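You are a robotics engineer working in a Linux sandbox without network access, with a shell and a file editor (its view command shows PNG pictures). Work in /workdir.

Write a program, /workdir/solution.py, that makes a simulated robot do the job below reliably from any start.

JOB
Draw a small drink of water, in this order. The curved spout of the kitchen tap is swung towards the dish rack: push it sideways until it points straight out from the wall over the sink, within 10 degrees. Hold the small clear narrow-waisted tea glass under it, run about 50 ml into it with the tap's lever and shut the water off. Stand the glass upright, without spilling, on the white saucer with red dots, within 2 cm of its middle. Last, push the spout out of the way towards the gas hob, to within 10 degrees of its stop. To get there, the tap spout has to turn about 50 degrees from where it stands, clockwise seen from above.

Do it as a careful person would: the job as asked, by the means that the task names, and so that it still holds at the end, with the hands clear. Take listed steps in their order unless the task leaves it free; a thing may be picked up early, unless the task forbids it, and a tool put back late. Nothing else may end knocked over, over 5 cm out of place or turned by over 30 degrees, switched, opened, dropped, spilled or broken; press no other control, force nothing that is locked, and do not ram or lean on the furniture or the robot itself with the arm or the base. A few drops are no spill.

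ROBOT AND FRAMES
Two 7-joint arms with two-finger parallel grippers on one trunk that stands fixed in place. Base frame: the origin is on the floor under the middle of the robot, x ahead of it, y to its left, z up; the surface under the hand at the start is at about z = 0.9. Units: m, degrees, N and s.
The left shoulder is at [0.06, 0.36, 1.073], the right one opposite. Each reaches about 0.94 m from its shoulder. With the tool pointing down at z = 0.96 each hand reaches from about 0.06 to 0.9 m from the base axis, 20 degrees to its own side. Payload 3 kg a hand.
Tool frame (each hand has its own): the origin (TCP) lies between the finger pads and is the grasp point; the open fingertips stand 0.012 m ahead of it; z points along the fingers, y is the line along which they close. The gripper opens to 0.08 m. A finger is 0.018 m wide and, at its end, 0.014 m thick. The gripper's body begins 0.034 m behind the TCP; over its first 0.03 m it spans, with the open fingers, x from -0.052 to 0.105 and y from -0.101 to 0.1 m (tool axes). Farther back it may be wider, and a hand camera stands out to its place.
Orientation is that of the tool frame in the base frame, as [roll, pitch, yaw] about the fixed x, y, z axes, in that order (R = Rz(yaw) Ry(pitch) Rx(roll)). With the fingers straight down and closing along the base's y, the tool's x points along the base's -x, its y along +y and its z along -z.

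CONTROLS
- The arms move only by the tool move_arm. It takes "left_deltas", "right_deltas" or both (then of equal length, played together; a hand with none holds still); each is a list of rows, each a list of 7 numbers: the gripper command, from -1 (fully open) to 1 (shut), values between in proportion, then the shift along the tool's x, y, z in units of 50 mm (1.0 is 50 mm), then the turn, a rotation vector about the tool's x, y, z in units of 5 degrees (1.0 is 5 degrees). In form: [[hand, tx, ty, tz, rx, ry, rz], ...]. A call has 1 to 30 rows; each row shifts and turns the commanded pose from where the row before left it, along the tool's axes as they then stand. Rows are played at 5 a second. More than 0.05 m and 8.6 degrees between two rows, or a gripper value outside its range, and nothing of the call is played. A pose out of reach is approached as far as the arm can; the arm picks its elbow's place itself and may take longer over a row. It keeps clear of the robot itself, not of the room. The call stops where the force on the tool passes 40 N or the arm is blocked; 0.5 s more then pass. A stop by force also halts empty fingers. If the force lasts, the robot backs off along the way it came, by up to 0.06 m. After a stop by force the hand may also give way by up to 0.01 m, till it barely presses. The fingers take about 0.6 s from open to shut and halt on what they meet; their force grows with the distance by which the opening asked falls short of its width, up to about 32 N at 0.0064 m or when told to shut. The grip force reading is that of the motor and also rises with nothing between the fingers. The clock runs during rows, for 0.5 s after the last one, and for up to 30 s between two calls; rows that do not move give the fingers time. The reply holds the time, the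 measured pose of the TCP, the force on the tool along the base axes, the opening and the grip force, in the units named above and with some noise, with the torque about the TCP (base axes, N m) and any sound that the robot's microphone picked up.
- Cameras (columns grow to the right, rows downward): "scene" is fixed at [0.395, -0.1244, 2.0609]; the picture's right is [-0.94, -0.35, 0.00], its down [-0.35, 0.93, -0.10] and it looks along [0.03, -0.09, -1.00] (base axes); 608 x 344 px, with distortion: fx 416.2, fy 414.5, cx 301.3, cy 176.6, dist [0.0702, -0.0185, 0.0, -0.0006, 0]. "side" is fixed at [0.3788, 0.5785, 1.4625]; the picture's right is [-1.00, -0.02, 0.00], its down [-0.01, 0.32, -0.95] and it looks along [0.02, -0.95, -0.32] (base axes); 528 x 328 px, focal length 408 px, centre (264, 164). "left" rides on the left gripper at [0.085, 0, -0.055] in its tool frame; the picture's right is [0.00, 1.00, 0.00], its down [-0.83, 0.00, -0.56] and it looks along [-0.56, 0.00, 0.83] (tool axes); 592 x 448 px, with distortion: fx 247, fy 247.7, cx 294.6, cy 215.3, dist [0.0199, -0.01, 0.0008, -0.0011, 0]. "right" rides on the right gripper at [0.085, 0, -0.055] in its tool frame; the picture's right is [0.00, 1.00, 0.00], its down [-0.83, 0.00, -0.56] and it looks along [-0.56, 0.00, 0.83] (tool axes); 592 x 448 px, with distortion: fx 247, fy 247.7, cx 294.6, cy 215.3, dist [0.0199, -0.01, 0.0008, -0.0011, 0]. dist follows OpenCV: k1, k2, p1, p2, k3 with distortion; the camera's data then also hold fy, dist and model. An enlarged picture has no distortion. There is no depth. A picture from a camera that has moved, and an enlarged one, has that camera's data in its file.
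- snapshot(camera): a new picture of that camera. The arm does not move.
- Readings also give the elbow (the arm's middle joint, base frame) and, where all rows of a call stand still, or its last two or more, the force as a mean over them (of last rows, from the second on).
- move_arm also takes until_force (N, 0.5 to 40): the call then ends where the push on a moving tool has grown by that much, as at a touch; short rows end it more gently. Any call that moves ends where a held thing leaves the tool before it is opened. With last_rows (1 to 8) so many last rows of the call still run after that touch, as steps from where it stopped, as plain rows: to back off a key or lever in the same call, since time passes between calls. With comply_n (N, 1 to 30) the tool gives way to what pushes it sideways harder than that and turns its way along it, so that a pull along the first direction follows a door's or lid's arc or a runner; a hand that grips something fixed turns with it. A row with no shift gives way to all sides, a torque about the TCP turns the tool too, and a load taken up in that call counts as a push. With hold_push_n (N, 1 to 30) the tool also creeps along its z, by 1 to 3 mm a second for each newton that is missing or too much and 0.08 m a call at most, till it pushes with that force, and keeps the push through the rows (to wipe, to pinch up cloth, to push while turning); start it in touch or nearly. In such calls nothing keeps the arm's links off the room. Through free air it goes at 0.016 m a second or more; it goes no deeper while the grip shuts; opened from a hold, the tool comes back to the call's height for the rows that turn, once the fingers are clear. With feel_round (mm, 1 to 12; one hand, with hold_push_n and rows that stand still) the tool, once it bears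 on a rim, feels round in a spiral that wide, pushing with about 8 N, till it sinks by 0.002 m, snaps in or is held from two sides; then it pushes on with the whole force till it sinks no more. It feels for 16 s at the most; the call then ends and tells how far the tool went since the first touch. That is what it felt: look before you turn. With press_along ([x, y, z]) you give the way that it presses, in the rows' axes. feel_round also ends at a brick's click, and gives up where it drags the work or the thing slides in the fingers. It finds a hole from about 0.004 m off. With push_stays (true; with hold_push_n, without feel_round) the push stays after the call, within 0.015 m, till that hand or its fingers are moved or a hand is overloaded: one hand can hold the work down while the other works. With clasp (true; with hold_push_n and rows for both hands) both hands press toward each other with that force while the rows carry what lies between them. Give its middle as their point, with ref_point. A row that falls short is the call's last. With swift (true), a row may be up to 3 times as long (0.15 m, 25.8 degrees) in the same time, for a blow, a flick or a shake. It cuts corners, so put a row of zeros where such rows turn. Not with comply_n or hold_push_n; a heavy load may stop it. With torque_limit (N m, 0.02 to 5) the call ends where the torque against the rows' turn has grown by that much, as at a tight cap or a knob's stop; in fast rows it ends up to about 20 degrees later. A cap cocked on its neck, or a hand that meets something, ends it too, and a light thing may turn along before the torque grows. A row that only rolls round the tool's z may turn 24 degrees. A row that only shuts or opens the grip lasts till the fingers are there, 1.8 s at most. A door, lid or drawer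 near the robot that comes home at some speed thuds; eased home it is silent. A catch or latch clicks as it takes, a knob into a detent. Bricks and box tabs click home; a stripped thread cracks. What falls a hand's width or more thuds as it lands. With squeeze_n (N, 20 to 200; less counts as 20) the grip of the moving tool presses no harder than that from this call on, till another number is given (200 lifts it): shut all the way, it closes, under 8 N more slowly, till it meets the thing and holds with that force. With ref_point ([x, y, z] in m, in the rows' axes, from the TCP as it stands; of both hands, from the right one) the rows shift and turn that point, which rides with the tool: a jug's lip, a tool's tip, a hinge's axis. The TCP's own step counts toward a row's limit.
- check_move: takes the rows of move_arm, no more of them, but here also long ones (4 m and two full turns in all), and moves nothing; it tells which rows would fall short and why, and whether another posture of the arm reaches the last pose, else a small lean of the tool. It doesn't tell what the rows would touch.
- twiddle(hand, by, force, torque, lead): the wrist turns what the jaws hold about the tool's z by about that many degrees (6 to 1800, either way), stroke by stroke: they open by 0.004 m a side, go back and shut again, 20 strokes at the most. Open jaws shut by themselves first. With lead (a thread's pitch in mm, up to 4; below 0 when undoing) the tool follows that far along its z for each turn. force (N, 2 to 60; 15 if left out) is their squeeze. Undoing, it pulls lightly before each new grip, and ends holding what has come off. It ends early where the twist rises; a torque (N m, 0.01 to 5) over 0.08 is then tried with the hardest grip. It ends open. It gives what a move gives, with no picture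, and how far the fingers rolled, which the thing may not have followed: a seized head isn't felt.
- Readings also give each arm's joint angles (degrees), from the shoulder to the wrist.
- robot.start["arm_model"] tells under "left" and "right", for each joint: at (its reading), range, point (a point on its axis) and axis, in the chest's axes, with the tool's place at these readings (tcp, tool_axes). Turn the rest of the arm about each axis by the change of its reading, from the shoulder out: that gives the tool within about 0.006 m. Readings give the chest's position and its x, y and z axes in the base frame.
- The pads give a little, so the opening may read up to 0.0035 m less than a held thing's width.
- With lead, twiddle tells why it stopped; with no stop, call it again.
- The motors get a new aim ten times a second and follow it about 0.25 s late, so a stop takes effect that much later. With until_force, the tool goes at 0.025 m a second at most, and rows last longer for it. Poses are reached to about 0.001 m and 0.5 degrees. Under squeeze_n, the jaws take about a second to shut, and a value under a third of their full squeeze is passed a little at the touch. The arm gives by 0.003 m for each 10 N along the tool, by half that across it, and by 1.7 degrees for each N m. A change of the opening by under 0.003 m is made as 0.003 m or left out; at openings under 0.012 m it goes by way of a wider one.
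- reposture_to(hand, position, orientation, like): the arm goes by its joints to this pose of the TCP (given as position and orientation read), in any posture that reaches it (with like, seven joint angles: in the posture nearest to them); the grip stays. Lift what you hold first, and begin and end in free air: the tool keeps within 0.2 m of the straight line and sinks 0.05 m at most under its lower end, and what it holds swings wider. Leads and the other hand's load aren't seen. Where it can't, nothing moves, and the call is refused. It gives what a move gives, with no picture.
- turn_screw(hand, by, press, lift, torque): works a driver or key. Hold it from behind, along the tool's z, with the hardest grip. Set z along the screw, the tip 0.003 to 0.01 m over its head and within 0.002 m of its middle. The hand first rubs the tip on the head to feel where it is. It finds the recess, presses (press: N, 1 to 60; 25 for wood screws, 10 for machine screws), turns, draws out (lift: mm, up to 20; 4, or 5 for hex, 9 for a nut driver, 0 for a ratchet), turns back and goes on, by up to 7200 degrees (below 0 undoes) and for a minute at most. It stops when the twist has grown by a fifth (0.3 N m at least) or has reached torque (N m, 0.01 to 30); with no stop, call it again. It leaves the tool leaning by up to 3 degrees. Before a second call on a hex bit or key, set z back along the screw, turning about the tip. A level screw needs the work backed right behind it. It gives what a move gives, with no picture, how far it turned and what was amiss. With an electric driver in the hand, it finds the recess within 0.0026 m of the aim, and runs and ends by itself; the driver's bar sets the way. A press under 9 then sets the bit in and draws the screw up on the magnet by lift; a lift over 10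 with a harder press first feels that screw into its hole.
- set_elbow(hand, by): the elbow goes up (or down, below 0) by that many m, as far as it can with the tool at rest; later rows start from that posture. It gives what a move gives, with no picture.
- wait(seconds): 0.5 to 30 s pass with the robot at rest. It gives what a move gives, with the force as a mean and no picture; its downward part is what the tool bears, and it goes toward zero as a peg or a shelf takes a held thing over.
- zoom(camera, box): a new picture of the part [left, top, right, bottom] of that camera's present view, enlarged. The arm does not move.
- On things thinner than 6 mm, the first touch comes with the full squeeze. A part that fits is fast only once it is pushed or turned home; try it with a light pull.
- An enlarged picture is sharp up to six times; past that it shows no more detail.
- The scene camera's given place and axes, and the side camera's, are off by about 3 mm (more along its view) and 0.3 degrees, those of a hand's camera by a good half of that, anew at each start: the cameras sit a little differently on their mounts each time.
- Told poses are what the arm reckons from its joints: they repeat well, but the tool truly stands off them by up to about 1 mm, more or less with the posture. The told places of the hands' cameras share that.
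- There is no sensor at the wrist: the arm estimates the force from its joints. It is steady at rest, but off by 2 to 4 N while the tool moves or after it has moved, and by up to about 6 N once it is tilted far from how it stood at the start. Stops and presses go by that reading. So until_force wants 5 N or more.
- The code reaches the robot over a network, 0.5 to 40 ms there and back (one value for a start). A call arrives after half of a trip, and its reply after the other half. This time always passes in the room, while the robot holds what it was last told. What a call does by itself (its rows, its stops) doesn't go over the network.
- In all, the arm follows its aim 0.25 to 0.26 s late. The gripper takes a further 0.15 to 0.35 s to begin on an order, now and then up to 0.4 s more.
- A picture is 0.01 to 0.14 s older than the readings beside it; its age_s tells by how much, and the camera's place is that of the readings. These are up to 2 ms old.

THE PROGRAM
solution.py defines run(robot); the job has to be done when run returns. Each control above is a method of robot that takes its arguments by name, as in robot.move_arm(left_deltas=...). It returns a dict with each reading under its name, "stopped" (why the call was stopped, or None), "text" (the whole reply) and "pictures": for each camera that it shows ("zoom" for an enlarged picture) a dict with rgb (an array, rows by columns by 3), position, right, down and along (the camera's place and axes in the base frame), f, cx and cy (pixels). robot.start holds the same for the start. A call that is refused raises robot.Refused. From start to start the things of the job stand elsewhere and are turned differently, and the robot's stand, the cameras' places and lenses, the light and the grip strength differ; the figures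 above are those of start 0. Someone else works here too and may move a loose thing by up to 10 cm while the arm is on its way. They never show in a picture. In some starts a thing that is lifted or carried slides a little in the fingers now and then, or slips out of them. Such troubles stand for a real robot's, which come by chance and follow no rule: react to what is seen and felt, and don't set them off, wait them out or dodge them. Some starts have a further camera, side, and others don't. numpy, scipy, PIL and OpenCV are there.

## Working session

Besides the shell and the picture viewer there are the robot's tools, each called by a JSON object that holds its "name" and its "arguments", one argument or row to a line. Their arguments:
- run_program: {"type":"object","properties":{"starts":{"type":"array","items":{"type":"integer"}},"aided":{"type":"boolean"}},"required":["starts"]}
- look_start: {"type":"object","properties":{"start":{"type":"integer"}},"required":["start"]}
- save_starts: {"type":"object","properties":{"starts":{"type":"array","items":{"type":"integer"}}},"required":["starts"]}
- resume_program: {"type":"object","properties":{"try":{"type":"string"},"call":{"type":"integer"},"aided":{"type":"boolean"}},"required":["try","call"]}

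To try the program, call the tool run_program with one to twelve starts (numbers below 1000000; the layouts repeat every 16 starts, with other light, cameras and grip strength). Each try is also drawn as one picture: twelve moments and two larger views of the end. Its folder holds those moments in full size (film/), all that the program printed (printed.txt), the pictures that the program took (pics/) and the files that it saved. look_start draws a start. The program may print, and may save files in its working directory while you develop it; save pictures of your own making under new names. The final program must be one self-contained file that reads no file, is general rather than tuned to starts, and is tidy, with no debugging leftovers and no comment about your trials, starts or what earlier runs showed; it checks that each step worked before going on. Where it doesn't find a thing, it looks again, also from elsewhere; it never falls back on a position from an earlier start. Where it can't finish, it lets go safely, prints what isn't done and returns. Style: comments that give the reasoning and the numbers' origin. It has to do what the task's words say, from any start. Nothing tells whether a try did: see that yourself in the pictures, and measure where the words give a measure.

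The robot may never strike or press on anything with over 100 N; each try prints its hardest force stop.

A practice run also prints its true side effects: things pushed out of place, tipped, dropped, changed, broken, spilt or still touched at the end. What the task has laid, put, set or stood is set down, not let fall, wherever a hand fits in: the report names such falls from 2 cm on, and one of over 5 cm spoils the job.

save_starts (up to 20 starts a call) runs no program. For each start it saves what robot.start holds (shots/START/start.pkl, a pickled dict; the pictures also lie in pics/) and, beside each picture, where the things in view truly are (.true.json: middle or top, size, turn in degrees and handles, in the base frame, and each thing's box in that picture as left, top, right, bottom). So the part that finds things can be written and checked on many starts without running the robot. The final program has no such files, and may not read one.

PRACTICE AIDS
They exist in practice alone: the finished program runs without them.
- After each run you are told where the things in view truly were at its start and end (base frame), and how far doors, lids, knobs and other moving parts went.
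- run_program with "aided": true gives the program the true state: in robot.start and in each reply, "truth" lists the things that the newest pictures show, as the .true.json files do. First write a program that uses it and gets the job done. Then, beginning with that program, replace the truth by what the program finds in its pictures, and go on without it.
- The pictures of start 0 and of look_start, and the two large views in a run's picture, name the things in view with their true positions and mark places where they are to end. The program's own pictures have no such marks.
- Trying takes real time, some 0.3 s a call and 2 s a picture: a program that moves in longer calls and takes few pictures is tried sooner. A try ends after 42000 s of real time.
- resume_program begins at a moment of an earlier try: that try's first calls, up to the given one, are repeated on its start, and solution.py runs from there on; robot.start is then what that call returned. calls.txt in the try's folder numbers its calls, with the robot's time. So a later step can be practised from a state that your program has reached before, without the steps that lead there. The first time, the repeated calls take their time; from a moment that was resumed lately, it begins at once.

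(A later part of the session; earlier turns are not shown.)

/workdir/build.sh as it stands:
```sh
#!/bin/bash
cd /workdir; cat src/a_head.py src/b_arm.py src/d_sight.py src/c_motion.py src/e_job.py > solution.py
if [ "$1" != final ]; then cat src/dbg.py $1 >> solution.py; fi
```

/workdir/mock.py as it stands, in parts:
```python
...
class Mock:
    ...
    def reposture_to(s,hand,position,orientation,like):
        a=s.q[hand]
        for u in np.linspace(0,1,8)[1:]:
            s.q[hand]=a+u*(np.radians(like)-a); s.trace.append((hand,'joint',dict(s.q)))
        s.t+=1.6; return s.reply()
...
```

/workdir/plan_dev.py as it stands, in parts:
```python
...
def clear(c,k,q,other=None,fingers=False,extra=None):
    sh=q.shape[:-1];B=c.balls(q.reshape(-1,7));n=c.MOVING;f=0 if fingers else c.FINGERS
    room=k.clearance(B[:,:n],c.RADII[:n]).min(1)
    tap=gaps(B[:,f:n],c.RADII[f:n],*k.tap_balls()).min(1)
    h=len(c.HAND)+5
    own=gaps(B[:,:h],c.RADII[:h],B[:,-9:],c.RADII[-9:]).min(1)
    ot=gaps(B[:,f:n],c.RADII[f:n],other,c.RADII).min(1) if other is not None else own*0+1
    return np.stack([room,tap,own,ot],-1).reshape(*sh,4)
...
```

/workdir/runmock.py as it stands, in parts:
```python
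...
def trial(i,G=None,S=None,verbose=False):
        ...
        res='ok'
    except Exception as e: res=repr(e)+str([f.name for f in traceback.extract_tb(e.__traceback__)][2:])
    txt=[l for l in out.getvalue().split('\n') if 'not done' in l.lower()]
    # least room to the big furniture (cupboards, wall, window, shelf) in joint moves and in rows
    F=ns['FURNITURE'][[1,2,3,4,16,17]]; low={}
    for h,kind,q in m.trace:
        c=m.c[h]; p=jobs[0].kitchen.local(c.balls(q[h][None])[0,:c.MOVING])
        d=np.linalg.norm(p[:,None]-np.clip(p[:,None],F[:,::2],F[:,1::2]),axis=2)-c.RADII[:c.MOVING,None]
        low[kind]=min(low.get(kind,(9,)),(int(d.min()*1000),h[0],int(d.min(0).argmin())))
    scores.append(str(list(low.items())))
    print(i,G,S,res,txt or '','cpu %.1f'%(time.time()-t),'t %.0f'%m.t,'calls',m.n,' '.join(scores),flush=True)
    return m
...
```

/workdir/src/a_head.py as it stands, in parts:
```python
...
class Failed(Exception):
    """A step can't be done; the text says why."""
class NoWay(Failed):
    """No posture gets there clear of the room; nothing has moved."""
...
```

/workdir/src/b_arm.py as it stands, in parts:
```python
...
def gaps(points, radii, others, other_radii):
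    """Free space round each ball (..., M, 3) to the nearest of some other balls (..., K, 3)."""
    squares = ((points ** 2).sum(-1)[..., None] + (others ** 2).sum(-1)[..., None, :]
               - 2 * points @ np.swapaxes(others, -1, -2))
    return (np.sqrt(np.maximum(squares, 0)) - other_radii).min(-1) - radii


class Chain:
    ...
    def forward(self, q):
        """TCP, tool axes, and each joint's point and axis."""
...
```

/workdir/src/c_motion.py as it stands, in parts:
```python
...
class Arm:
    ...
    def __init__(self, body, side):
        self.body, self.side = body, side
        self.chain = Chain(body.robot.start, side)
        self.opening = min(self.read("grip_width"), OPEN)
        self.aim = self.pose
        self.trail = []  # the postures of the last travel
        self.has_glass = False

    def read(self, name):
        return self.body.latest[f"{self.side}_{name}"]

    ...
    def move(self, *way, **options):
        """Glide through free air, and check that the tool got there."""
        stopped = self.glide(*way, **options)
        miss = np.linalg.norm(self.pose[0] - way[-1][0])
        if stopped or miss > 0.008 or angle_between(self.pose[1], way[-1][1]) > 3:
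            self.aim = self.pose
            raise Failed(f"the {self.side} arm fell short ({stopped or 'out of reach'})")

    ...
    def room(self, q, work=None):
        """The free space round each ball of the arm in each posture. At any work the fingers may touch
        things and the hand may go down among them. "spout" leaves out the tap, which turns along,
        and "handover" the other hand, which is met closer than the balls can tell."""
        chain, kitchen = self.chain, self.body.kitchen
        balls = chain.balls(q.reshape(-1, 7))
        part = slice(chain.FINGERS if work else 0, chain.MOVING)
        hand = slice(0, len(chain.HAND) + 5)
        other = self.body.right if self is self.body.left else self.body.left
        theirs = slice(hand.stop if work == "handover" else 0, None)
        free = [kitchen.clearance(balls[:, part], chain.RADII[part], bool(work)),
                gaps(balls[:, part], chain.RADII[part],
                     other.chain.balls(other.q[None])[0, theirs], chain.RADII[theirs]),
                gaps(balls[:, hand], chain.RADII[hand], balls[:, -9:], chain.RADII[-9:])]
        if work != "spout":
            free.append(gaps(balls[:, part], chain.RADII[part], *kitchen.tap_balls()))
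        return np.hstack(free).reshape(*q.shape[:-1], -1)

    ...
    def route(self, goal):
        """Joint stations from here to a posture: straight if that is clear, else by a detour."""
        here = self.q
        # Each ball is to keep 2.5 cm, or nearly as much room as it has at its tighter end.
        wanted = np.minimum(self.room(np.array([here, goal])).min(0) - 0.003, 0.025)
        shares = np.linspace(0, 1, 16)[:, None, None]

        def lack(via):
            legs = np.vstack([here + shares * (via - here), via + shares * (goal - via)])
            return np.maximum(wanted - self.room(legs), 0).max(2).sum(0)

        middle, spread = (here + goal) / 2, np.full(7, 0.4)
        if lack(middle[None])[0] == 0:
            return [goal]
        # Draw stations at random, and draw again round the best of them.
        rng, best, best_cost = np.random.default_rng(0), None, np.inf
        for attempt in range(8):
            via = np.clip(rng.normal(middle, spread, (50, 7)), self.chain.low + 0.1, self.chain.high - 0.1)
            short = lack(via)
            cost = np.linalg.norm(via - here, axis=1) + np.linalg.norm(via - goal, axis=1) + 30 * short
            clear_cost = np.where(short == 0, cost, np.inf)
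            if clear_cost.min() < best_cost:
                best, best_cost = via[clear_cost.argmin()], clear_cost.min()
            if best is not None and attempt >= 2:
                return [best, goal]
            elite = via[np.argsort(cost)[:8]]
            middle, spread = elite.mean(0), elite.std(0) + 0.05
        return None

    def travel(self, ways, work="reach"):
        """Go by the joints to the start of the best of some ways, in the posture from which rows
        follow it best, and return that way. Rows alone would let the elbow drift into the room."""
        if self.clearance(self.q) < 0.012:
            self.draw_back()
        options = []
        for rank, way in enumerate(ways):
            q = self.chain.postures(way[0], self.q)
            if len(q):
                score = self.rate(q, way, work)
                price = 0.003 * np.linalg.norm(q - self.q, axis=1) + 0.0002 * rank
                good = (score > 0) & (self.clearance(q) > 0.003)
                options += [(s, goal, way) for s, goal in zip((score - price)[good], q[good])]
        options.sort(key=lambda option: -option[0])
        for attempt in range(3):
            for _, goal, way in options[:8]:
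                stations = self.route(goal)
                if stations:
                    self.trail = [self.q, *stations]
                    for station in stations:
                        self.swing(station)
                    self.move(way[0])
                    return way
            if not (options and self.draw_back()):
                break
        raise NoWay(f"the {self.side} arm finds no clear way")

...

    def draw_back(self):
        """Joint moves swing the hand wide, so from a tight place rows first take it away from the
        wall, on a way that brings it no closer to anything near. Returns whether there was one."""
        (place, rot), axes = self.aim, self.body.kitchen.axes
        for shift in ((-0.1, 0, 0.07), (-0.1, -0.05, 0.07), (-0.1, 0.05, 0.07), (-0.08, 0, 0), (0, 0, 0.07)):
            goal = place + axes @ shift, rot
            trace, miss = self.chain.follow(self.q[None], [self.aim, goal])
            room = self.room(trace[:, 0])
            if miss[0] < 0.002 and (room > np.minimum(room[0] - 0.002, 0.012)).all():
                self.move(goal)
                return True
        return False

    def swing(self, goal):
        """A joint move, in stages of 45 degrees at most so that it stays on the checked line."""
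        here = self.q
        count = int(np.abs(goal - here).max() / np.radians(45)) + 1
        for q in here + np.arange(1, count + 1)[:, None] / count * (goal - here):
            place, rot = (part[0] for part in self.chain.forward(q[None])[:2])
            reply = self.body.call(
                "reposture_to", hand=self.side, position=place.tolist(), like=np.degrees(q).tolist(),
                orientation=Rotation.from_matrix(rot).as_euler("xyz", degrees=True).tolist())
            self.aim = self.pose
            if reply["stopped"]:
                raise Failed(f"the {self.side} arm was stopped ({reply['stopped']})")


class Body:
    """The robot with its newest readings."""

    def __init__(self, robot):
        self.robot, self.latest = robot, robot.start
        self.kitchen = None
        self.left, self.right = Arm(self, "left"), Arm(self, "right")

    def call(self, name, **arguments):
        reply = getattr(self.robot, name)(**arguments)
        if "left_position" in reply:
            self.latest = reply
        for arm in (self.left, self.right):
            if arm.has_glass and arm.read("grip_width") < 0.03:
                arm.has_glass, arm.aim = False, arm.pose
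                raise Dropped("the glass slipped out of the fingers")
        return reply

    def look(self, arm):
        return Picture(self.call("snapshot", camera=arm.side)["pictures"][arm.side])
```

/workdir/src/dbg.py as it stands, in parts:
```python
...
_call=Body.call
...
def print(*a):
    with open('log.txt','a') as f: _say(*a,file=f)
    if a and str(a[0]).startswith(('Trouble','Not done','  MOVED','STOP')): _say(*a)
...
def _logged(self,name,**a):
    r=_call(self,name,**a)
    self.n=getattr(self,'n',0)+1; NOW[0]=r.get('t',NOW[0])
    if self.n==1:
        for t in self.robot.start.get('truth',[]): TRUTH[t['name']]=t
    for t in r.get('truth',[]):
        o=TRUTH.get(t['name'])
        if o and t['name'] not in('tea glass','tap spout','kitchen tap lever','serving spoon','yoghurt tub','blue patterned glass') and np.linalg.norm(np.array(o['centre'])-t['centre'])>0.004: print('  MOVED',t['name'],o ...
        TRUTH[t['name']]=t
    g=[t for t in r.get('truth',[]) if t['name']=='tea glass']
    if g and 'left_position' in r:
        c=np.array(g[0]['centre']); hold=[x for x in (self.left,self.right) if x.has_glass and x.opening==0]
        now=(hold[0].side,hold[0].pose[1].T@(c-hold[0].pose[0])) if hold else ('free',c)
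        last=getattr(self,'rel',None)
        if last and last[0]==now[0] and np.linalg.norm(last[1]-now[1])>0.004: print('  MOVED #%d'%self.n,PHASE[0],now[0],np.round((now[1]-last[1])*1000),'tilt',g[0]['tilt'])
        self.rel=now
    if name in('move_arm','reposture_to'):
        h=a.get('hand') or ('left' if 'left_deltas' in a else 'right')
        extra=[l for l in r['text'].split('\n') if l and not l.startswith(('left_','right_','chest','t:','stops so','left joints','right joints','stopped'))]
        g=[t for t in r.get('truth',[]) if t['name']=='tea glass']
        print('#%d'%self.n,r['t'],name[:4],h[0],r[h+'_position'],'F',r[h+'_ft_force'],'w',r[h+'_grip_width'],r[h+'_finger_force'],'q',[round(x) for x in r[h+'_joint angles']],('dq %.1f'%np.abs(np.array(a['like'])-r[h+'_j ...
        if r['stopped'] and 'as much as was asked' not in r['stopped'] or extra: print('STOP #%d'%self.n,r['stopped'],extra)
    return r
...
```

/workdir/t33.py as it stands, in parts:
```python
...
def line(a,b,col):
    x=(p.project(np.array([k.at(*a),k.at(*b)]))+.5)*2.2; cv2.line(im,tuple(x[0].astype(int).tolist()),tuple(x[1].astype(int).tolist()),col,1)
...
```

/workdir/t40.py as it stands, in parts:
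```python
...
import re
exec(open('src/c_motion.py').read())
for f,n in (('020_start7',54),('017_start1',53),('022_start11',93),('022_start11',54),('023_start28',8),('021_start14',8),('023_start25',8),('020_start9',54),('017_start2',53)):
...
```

View /workdir/v/walk.png

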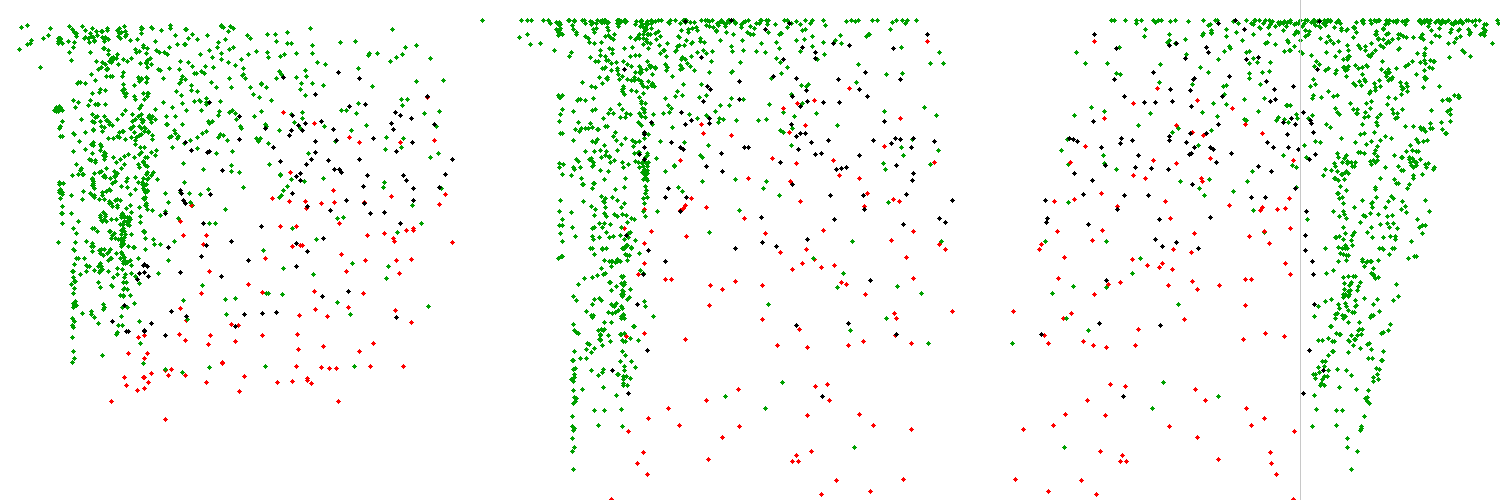

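```bash
cd /workdir && python3 - <<'EOF'
import re
s=open('src/c_motion.py').read()
s=s.replace('''        self.trail = []  # the postures of the last travel
''','''        self.trail = []  # the postures of the last travel
        self.rng = np.random.default_rng(0)
''')
s=s.replace('''        chain, kitchen = self.chain, self.body.kitchen
        balls = chain.balls(q.reshape(-1, 7))
''','''        chain, kitchen = self.chain, self.body.kitchen
        balls = chain.balls(q.reshape(-1, 7))
        tcp, _, joints, _ = chain.forward(q.reshape(-1, 7))
''')
s=s.replace('''                gaps(balls[:, hand], chain.RADII[hand], balls[:, -9:], chain.RADII[-9:])]
''','''                gaps(balls[:, hand], chain.RADII[hand], balls[:, -9:], chain.RADII[-9:]),
                # Asked to hold its elbow lower than the tool, the robot picks a posture of its own.
                joints[:, 3, 2:] - tcp[:, 2:] - 0.01]
''')
s=s.replace('''        rng, best, best_cost = np.random.default_rng(0), None, np.inf
        for attempt in range(8):
            via = np.clip(rng.normal(middle, spread, (50, 7)), self.chain.low + 0.1, self.chain.high - 0.1)
''','''        best, best_cost = None, np.inf
        for attempt in range(8):
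            via = self.rng.normal(middle, spread, (50, 7)).clip(self.chain.low + 0.15, self.chain.high - 0.15)
''')
old=s[s.index("        for attempt in range(3):\n            for _, goal, way in options[:8]:"):s.index("    def draw_back")]
new='''        self.trail = [self.q]
        for attempt in range(3):
            for _, goal, way in options[:8]:
                if self.take_posture(goal):
                    self.move(way[0])
                    return way
            if not (options and self.draw_back()):
                break
        raise NoWay(f"the {self.side} arm finds no clear way")

    def take_posture(self, goal):
        """Go to a posture by the joints, planning anew if the arm leaves the checked line.
        Returns the success."""
        for attempt in range(3):
            stations = self.route(goal)
            if stations is None:
                break
            if all(self.swing(station) for station in stations):
                return True
        return False

    def retrace(self):
        """Go back through the postures of the last travel, as far as the way is still clear."""
        for goal in self.trail[::-1]:
            self.take_posture(goal)

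'''
s=s.replace(old,new)
s=s.replace('''        for shift in ((-0.1, 0, 0.07), (-0.1, -0.05, 0.07), (-0.1, 0.05, 0.07), (-0.08, 0, 0), (0, 0, 0.07)):
''','''        shifts = [(-0.1, 0, 0.07), (-0.1, -0.05, 0.07), (-0.1, 0.05, 0.07), (-0.08, 0, 0), (0, 0, 0.07)]
        for shift in [(0, 0, -0.1), (-0.06, 0, -0.1)] if place[2] > 1.3 else shifts:
''')
s=s.replace('''        wall, on a way that brings it no closer to anything near. Returns whether there was one."""''',
'''        wall, or down from elbow height, on a way that brings it no closer to anything near.
        Returns whether there was one."""''')
old=s[s.index("    def swing(self"):s.index("class Body")]
new='''    def swing(self, goal):
        """A joint move, in stages of 45 degrees at most so that it stays on the checked line.
        Returns False if a stage was refused or ended in another posture than asked."""
        here = self.q
        count = int(np.abs(goal - here).max() / np.radians(45)) + 1
        for q in here + np.arange(1, count + 1)[:, None] / count * (goal - here):
            place, rot = (part[0] for part in self.chain.forward(q[None])[:2])
            try:
                reply = self.body.call(
                    "reposture_to", hand=self.side, position=place.tolist(), like=np.degrees(q).tolist(),
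                    orientation=Rotation.from_matrix(rot).as_euler("xyz", degrees=True).tolist())
            except self.body.robot.Refused:
                return False
            self.aim = self.pose
            if reply["stopped"]:
                raise Failed(f"the {self.side} arm was stopped ({reply['stopped']})")
            if np.abs(self.q - q).max() > np.radians(8):
                return False
        self.trail.append(goal)
        return True


'''
s=s.replace(old,new)
open('src/c_motion.py','w').write(s)

m=open('mock.py').read()
m=m.replace('''        a=s.q[hand]
''','''        a=s.q[hand]; t,_,p,_=s.c[hand].forward(np.radians([like])); s.etz=min(getattr(s,'etz',9),p[0,3,2]-t[0,2]); s.nrep=getattr(s,'nrep',0)+1
''')
open('mock.py','w').write(m)
r=open('runmock.py').read()
r=r.replace("'calls',m.n,","'calls',m.n,'rep',m.nrep,'etz %.3f'%m.etz,")
open('runmock.py','w').write(r)
EOF
(OMP_NUM_THREADS=1 python3 runmock.py 0 1 2 3 4 5 6 7 16 17 18 19 > v/m1.txt &  OMP_NUM_THREADS=1 python3 runmock.py 8 9 10 11 12 13 14 15 28 29 30 31 > v/m2.txt; wait); cat v/m1.txt v/m2.txt | cut -c1-230
```

```text
0 None None ok  cpu 6.8 t 131 calls 80 rep 27 etz 0.040 l0:25 r-back r3:33 r0:34 r1:30 l0:15 r0:34 r0:25 r0:34 r9:11 l0:25 r4:34 [('joint', (9,)), ('row', (9,))]
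1 None None ok  cpu 6.9 t 142 calls 86 rep 32 etz 0.040 l0:24 r-back r3:33 r2:35 r13:12 l0:16 r0:32 r0:25 r0:35 r4:28 l0:24 r4:33 [('joint', (9,)), ('row', (9,))]
2 None None ok  cpu 6.3 t 131 calls 81 rep 28 etz 0.041 l0:25 r-back r3:33 r0:34 r12:33 l0:15 r0:34 r0:25 r0:34 r9:28 l0:24 r4:34 [('joint', (9,)), ('row', (9,))]
3 None None ok  cpu 7.5 t 135 calls 83 rep 29 etz 0.060 l1:34 r-back r4:34 r0:36 r3:33 l0:16 r0:35 r0:25 r0:36 r0:35 l1:34 r4:34 [('joint', (9,)), ('row', (9,))]
4 None None ok  cpu 7.5 t 142 calls 87 rep 34 etz 0.040 l0:24 r3:33 r2:35 r6:29 l0:16 r0:33 r0:25 r0:35 r4:26 l0:24 r4:33 [('joint', (9,)), ('row', (9,))]
5 None None ok  cpu 8.2 t 136 calls 82 rep 26 etz 0.105 l-back l2:33 r-back r3:33 r0:34 r0:32 l0:16 r0:34 r0:25 r0:34 r9:32 l2:33 r4:34 [('row', (9,)), ('joint', (9,))]
6 None None ok  cpu 7.0 t 142 calls 87 rep 34 etz 0.076 l2:33 r2:34 r0:35 r13:33 l0:16 r0:34 r0:25 r0:35 r2:34 l2:33 r4:34 [('joint', (9,)), ('row', (9,))]
7 None None ok  cpu 6.9 t 140 calls 86 rep 33 etz 0.053 l1:33 r-back r2:34 r0:35 r5:32 l0:16 r0:34 r0:25 r0:35 r9:27 l1:33 r4:34 [('joint', (9,)), ('row', (9,))]
16 None None ok  cpu 6.8 t 130 calls 79 rep 27 etz 0.040 l0:24 r3:33 r0:34 r1:30 l0:15 r0:34 r0:25 r0:34 r9:11 l0:24 r4:34 [('joint', (9,)), ('row', (9,))]
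17 None None ok  cpu 7.0 t 145 calls 88 rep 33 etz 0.040 l-back l0:24 r-back r3:33 r2:35 r13:12 l0:16 r0:32 r0:25 r0:35 r4:28 l0:24 r4:33 [('row', (-12, 'r', 1)), ('joint', (0, 'r', 1))]
18 None None ok  cpu 6.3 t 134 calls 83 rep 29 etz 0.041 l-back l0:24 r-back r3:33 r0:34 r12:33 l0:15 r0:34 r0:25 r0:34 r9:28 l0:24 r4:34 [('row', (9,)), ('joint', (9,))]
19 None None ok  cpu 7.5 t 135 calls 83 rep 30 etz 0.077 l1:34 r4:34 r0:36 r3:33 l0:16 r0:35 r0:25 r0:35 r0:35 l1:34 r4:34 [('joint', (9,)), ('row', (9,))]
8 None None ok  cpu 6.6 t 135 calls 84 rep 31 etz 0.043 l1:33 r-back r2:33 r0:36 r3:33 l0:16 r0:34 r0:25 r0:36 r9:33 l1:33 r4:34 [('joint', (9,)), ('row', (9,))]
9 None None ok  cpu 7.8 t 137 calls 83 rep 29 etz 0.054 l1:27 r-back r4:26 r0:35 r4:33 l0:16 r0:33 r0:25 r0:35 r4:29 l1:27 r4:33 [('joint', (9,)), ('row', (9,))]
10 None None ok  cpu 7.7 t 140 calls 85 rep 30 etz 0.063 l-back l1:33 r-back r2:34 r0:35 r0:33 l0:16 r0:34 r0:25 r0:35 r8:33 l1:33 r4:34 [('row', (9,)), ('joint', (9,))]
11 None None ok  cpu 7.3 t 142 calls 87 rep 32 etz 0.040 l-back l0:24 r-back r3:33 r2:35 r2:22 l0:16 r0:33 r0:25 r0:35 r4:31 l0:24 r4:33 [('row', (-18, 'r', 1)), ('joint', (-3, 'r', 1))]
12 None None ok  cpu 20.5 t 133 calls 81 rep 28 etz 0.082 l1:35 r-back r3:34 r0:36 r1:36 l0:13 r0:36 r0:24 r0:36 r0:35 l1:35 r3:35 [('joint', (9,)), ('row', (9,))]
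13 None None ok  cpu 7.7 t 136 calls 83 rep 29 etz 0.049 l1:34 r-back r4:34 r0:36 r0:34 l0:16 r0:35 r0:25 r0:36 r0:34 l1:34 r4:34 [('joint', (9,)), ('row', (9,))]
14 None None ok  cpu 7.4 t 128 calls 79 rep 27 etz 0.117 l2:35 r4:34 r0:36 r1:33 l0:13 r0:36 r0:25 r1:36 r4:33 l1:35 r4:34 [('joint', (9,)), ('row', (9,))]
15 None None ok  cpu 5.9 t 138 calls 84 rep 31 etz 0.040 l0:25 r-back r3:33 r2:35 r13:15 l0:16 r0:33 r0:25 r0:35 r4:31 l0:24 r4:33 [('joint', (9,)), ('row', (1, 'r', 1))]
28 None None ok  cpu 16.7 t 132 calls 80 rep 27 etz 0.100 l1:35 r-back r4:34 r0:36 r1:35 l0:13 r0:36 r0:25 r1:36 r4:35 l1:35 r4:34 [('joint', (9,)), ('row', (9,))]
29 None None ok  cpu 7.5 t 134 calls 82 rep 28 etz 0.061 l1:34 r-back r4:34 r0:36 r0:34 l0:16 r0:35 r0:25 r0:36 r0:34 l1:34 r4:34 [('joint', (9,)), ('row', (9,))]
30 None None ok  cpu 12.5 t 134 calls 83 rep 29 etz 0.085 l-back l1:35 r-back r3:34 r0:36 r0:33 l0:13 r0:36 r0:24 r0:36 r4:33 l1:35 r3:35 [('row', (9,)), ('joint', (9,))]
31 None None ok  cpu 6.1 t 138 calls 84 rep 31 etz 0.040 l-back l0:24 r3:33 r2:35 r13:15 l0:16 r0:33 r0:25 r0:35 r4:31 l0:24 r4:33 [('row', (9,)), ('joint', (9,))]
```

```bash
cd /workdir && python3 - <<'EOF'
s=open('src/c_motion.py').read()
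s=s.replace('''        shifts = [(-0.1, 0, 0.07), (-0.1, -0.05, 0.07), (-0.1, 0.05, 0.07), (-0.08, 0, 0), (0, 0, 0.07)]
        for shift in [(0, 0, -0.1), (-0.06, 0, -0.1)] if place[2] > 1.3 else shifts:
''','''        shifts = [(-0.06, 0, -0.1), (0, 0, -0.1)] if place[2] > 1.28 else []
        shifts += [(-0.1, 0, 0.07), (-0.1, -0.05, 0.07), (-0.1, 0.05, 0.07), (-0.08, 0, 0), (0, 0, 0.07)]
        for shift in shifts:
''')
open('src/c_motion.py','w').write(s)
r=open('runmock.py').read()
r=r.replace("low.get(kind,(9,))","low.get(kind,(999,))")
open('runmock.py','w').write(r)
d=open('src/dbg.py').read()
d=d.replace('''        if r['stopped'] and 'as much''','''        if 'like' in a and np.abs(np.array(a['like'])-r[h+'_joint angles']).max()>6: print('STOP deviates #%d'%self.n,np.round(a['like']))
        if r['stopped'] and 'as much''')
d=d.replace('''    r=_call(self,name,**a)
''','''    try: r=_call(self,name,**a)
    except self.robot.Refused as e: print('STOP refused',name,e,a.get('like')); raise
''')
open('src/dbg.py','w').write(d)
EOF
(OMP_NUM_THREADS=1 python3 runmock.py 0 1 2 4 11 15 17 20 21 22 23 24 > v/m1.txt &  OMP_NUM_THREADS=1 python3 runmock.py 9 12 25 26 27 28 31 32 33 34 35 > v/m2.txt; wait); cat v/m1.txt v/m2.txt | cut -c1-230; ./build.sh
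```

```text
0 None None ok  cpu 7.6 t 135 calls 83 rep 29 etz 0.049 l0:25 r-back r3:34 r2:34 r1:29 l0:15 r0:33 r0:25 r0:34 r4:5 l0:25 r-back r4:33 [('joint', (21, 'l', 4)), ('row', (21, 'l', 4))]
1 None None ok  cpu 7.1 t 141 calls 85 rep 31 etz 0.040 l0:24 r-back r3:33 r2:35 r13:12 l0:16 r0:32 r0:25 r0:35 r4:28 l0:24 r4:33 [('joint', (21, 'l', 4)), ('row', (21, 'l', 4))]
2 None None ok  cpu 6.2 t 132 calls 81 rep 28 etz 0.041 l0:25 r-back r3:33 r0:34 r12:33 l0:15 r0:34 r0:25 r0:34 r9:28 l0:24 r4:34 [('joint', (21, 'l', 4)), ('row', (21, 'l', 4))]
4 None None ok  cpu 7.3 t 142 calls 87 rep 34 etz 0.040 l0:24 r3:33 r2:35 r6:29 l0:16 r0:33 r0:25 r0:35 r4:26 l0:24 r4:33 [('joint', (21, 'l', 4)), ('row', (21, 'l', 4))]
11 None None ok  cpu 8.7 t 143 calls 87 rep 32 etz 0.040 l-back l0:24 r-back r3:33 r2:35 r2:22 l0:16 r0:33 r0:25 r0:35 r4:31 l0:24 r4:33 [('row', (-18, 'r', 1)), ('joint', (21, 'l', 4))]
15 None None ok  cpu 6.6 t 138 calls 84 rep 31 etz 0.040 l0:25 r-back r3:33 r2:35 r13:15 l0:16 r0:33 r0:25 r0:35 r4:31 l0:24 r4:33 [('joint', (21, 'l', 4)), ('row', (1, 'r', 1))]
17 None None ok  cpu 7.5 t 146 calls 88 rep 33 etz 0.040 l-back l0:24 r-back r3:33 r2:35 r13:12 l0:16 r0:32 r0:25 r0:35 r4:28 l0:24 r4:33 [('row', (-12, 'r', 1)), ('joint', (21, 'l', 4))]
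20 None None ok  cpu 7.7 t 142 calls 87 rep 33 etz 0.040 l0:25 r-back r3:33 r2:35 r6:29 l0:16 r0:33 r0:25 r0:35 r4:26 l0:24 r4:33 [('joint', (21, 'l', 4)), ('row', (21, 'l', 4))]
21 None None ok  cpu 8.7 t 141 calls 85 rep 29 etz 0.071 l-back l2:33 r-back r2:34 r0:35 r1:33 l0:16 r0:34 r0:25 r0:35 r4:29 l2:33 r4:34 [('row', (31, 'r', 1)), ('joint', (31, 'r', 1))]
22 None None ok  cpu 7.2 t 145 calls 89 rep 34 etz 0.075 l-back l2:33 r-back r2:34 r0:35 r13:33 l0:16 r0:34 r0:25 r0:35 r2:34 l2:33 r4:34 [('row', (24, 'r', 1)), ('joint', (25, 'r', 1))]
23 None None ok  cpu 7.4 t 141 calls 86 rep 33 etz 0.052 l-back l1:33 r2:34 r0:35 r5:33 l0:16 r0:34 r0:25 r0:35 r9:28 l1:33 r4:34 [('row', (31, 'r', 1)), ('joint', (30, 'r', 1))]
24 None None ok  cpu 7.1 t 134 calls 83 rep 30 etz 0.043 l1:33 r-back r2:33 r0:36 r3:33 l0:16 r0:34 r0:25 r0:36 r9:33 l1:33 r4:34 [('joint', (25, 'r', 1)), ('row', (31, 'r', 1))]
9 None None ok  cpu 8.2 t 137 calls 83 rep 29 etz 0.054 l1:27 r-back r4:26 r0:35 r4:33 l0:16 r0:33 r0:25 r0:35 r4:29 l1:27 r4:33 [('joint', (29, 'r', 1)), ('row', (31, 'r', 1))]
12 None None ok  cpu 17.2 t 132 calls 80 rep 27 etz 0.110 l1:35 r-back r4:34 r0:36 r1:35 l0:13 r0:36 r0:25 r1:36 r4:35 l1:35 r4:34 [('joint', (29, 'r', 1)), ('row', (31, 'r', 1))]
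25 None None ok  cpu 7.6 t 138 calls 84 rep 29 etz 0.054 l-back l1:27 r-back r4:26 r0:35 r4:33 l0:16 r0:33 r0:25 r0:35 r4:29 l1:27 r4:33 [('row', (31, 'r', 1)), ('joint', (28, 'r', 1))]
26 None None ok  cpu 8.5 t 139 calls 84 rep 30 etz 0.052 l1:33 r-back r2:34 r0:35 r0:33 l0:16 r0:34 r0:25 r0:35 r8:33 l1:33 r4:34 [('joint', (27, 'r', 1)), ('row', (31, 'r', 1))]
27 None None ok  cpu 8.0 t 141 calls 86 rep 32 etz 0.040 l0:25 r-back r3:33 r2:35 r2:22 l0:16 r0:33 r0:25 r0:35 r4:32 l0:24 r4:33 [('joint', (21, 'l', 4)), ('row', (-6, 'r', 1))]
28 None None ok  cpu 17.7 t 134 calls 81 rep 28 etz 0.100 l1:35 r-back r4:34 r0:36 r1:35 l0:13 r0:36 r0:25 r1:36 r4:35 l1:35 r4:34 [('joint', (25, 'r', 1)), ('row', (25, 'r', 1))]
31 None None ok  cpu 6.3 t 138 calls 84 rep 31 etz 0.040 l-back l0:24 r3:33 r2:35 r13:15 l0:16 r0:33 r0:25 r0:35 r4:31 l0:24 r4:33 [('row', (21, 'l', 4)), ('joint', (21, 'l', 4))]
32 None None ok  cpu 7.0 t 135 calls 83 rep 29 etz 0.049 l0:25 r-back r3:34 r2:34 r1:29 l0:15 r0:33 r0:25 r0:34 r4:5 l0:24 r-back r4:33 [('joint', (21, 'l', 4)), ('row', (21, 'l', 4))]
33 None None ok  cpu 7.3 t 144 calls 87 rep 33 etz 0.040 l0:25 r-back r3:33 r2:35 r13:12 l0:16 r0:33 r0:25 r0:35 r4:28 l0:24 r4:33 [('joint', (21, 'l', 4)), ('row', (21, 'l', 4))]
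34 None None ok  cpu 6.7 t 135 calls 83 rep 30 etz 0.036 l0:24 r-back r3:34 r2:34 r6:29 l0:15 r0:33 r0:25 r0:34 r9:26 l0:25 r4:33 [('joint', (21, 'l', 4)), ('row', (0, 'r', 1))]
35 None None ok  cpu 7.5 t 136 calls 84 rep 29 etz 0.040 l-back l1:34 r-back r4:34 r0:36 r3:33 l0:16 r0:35 r0:25 r0:35 r0:35 l1:34 r4:34 [('row', (31, 'r', 1)), ('joint', (31, 'r', 1))]
```

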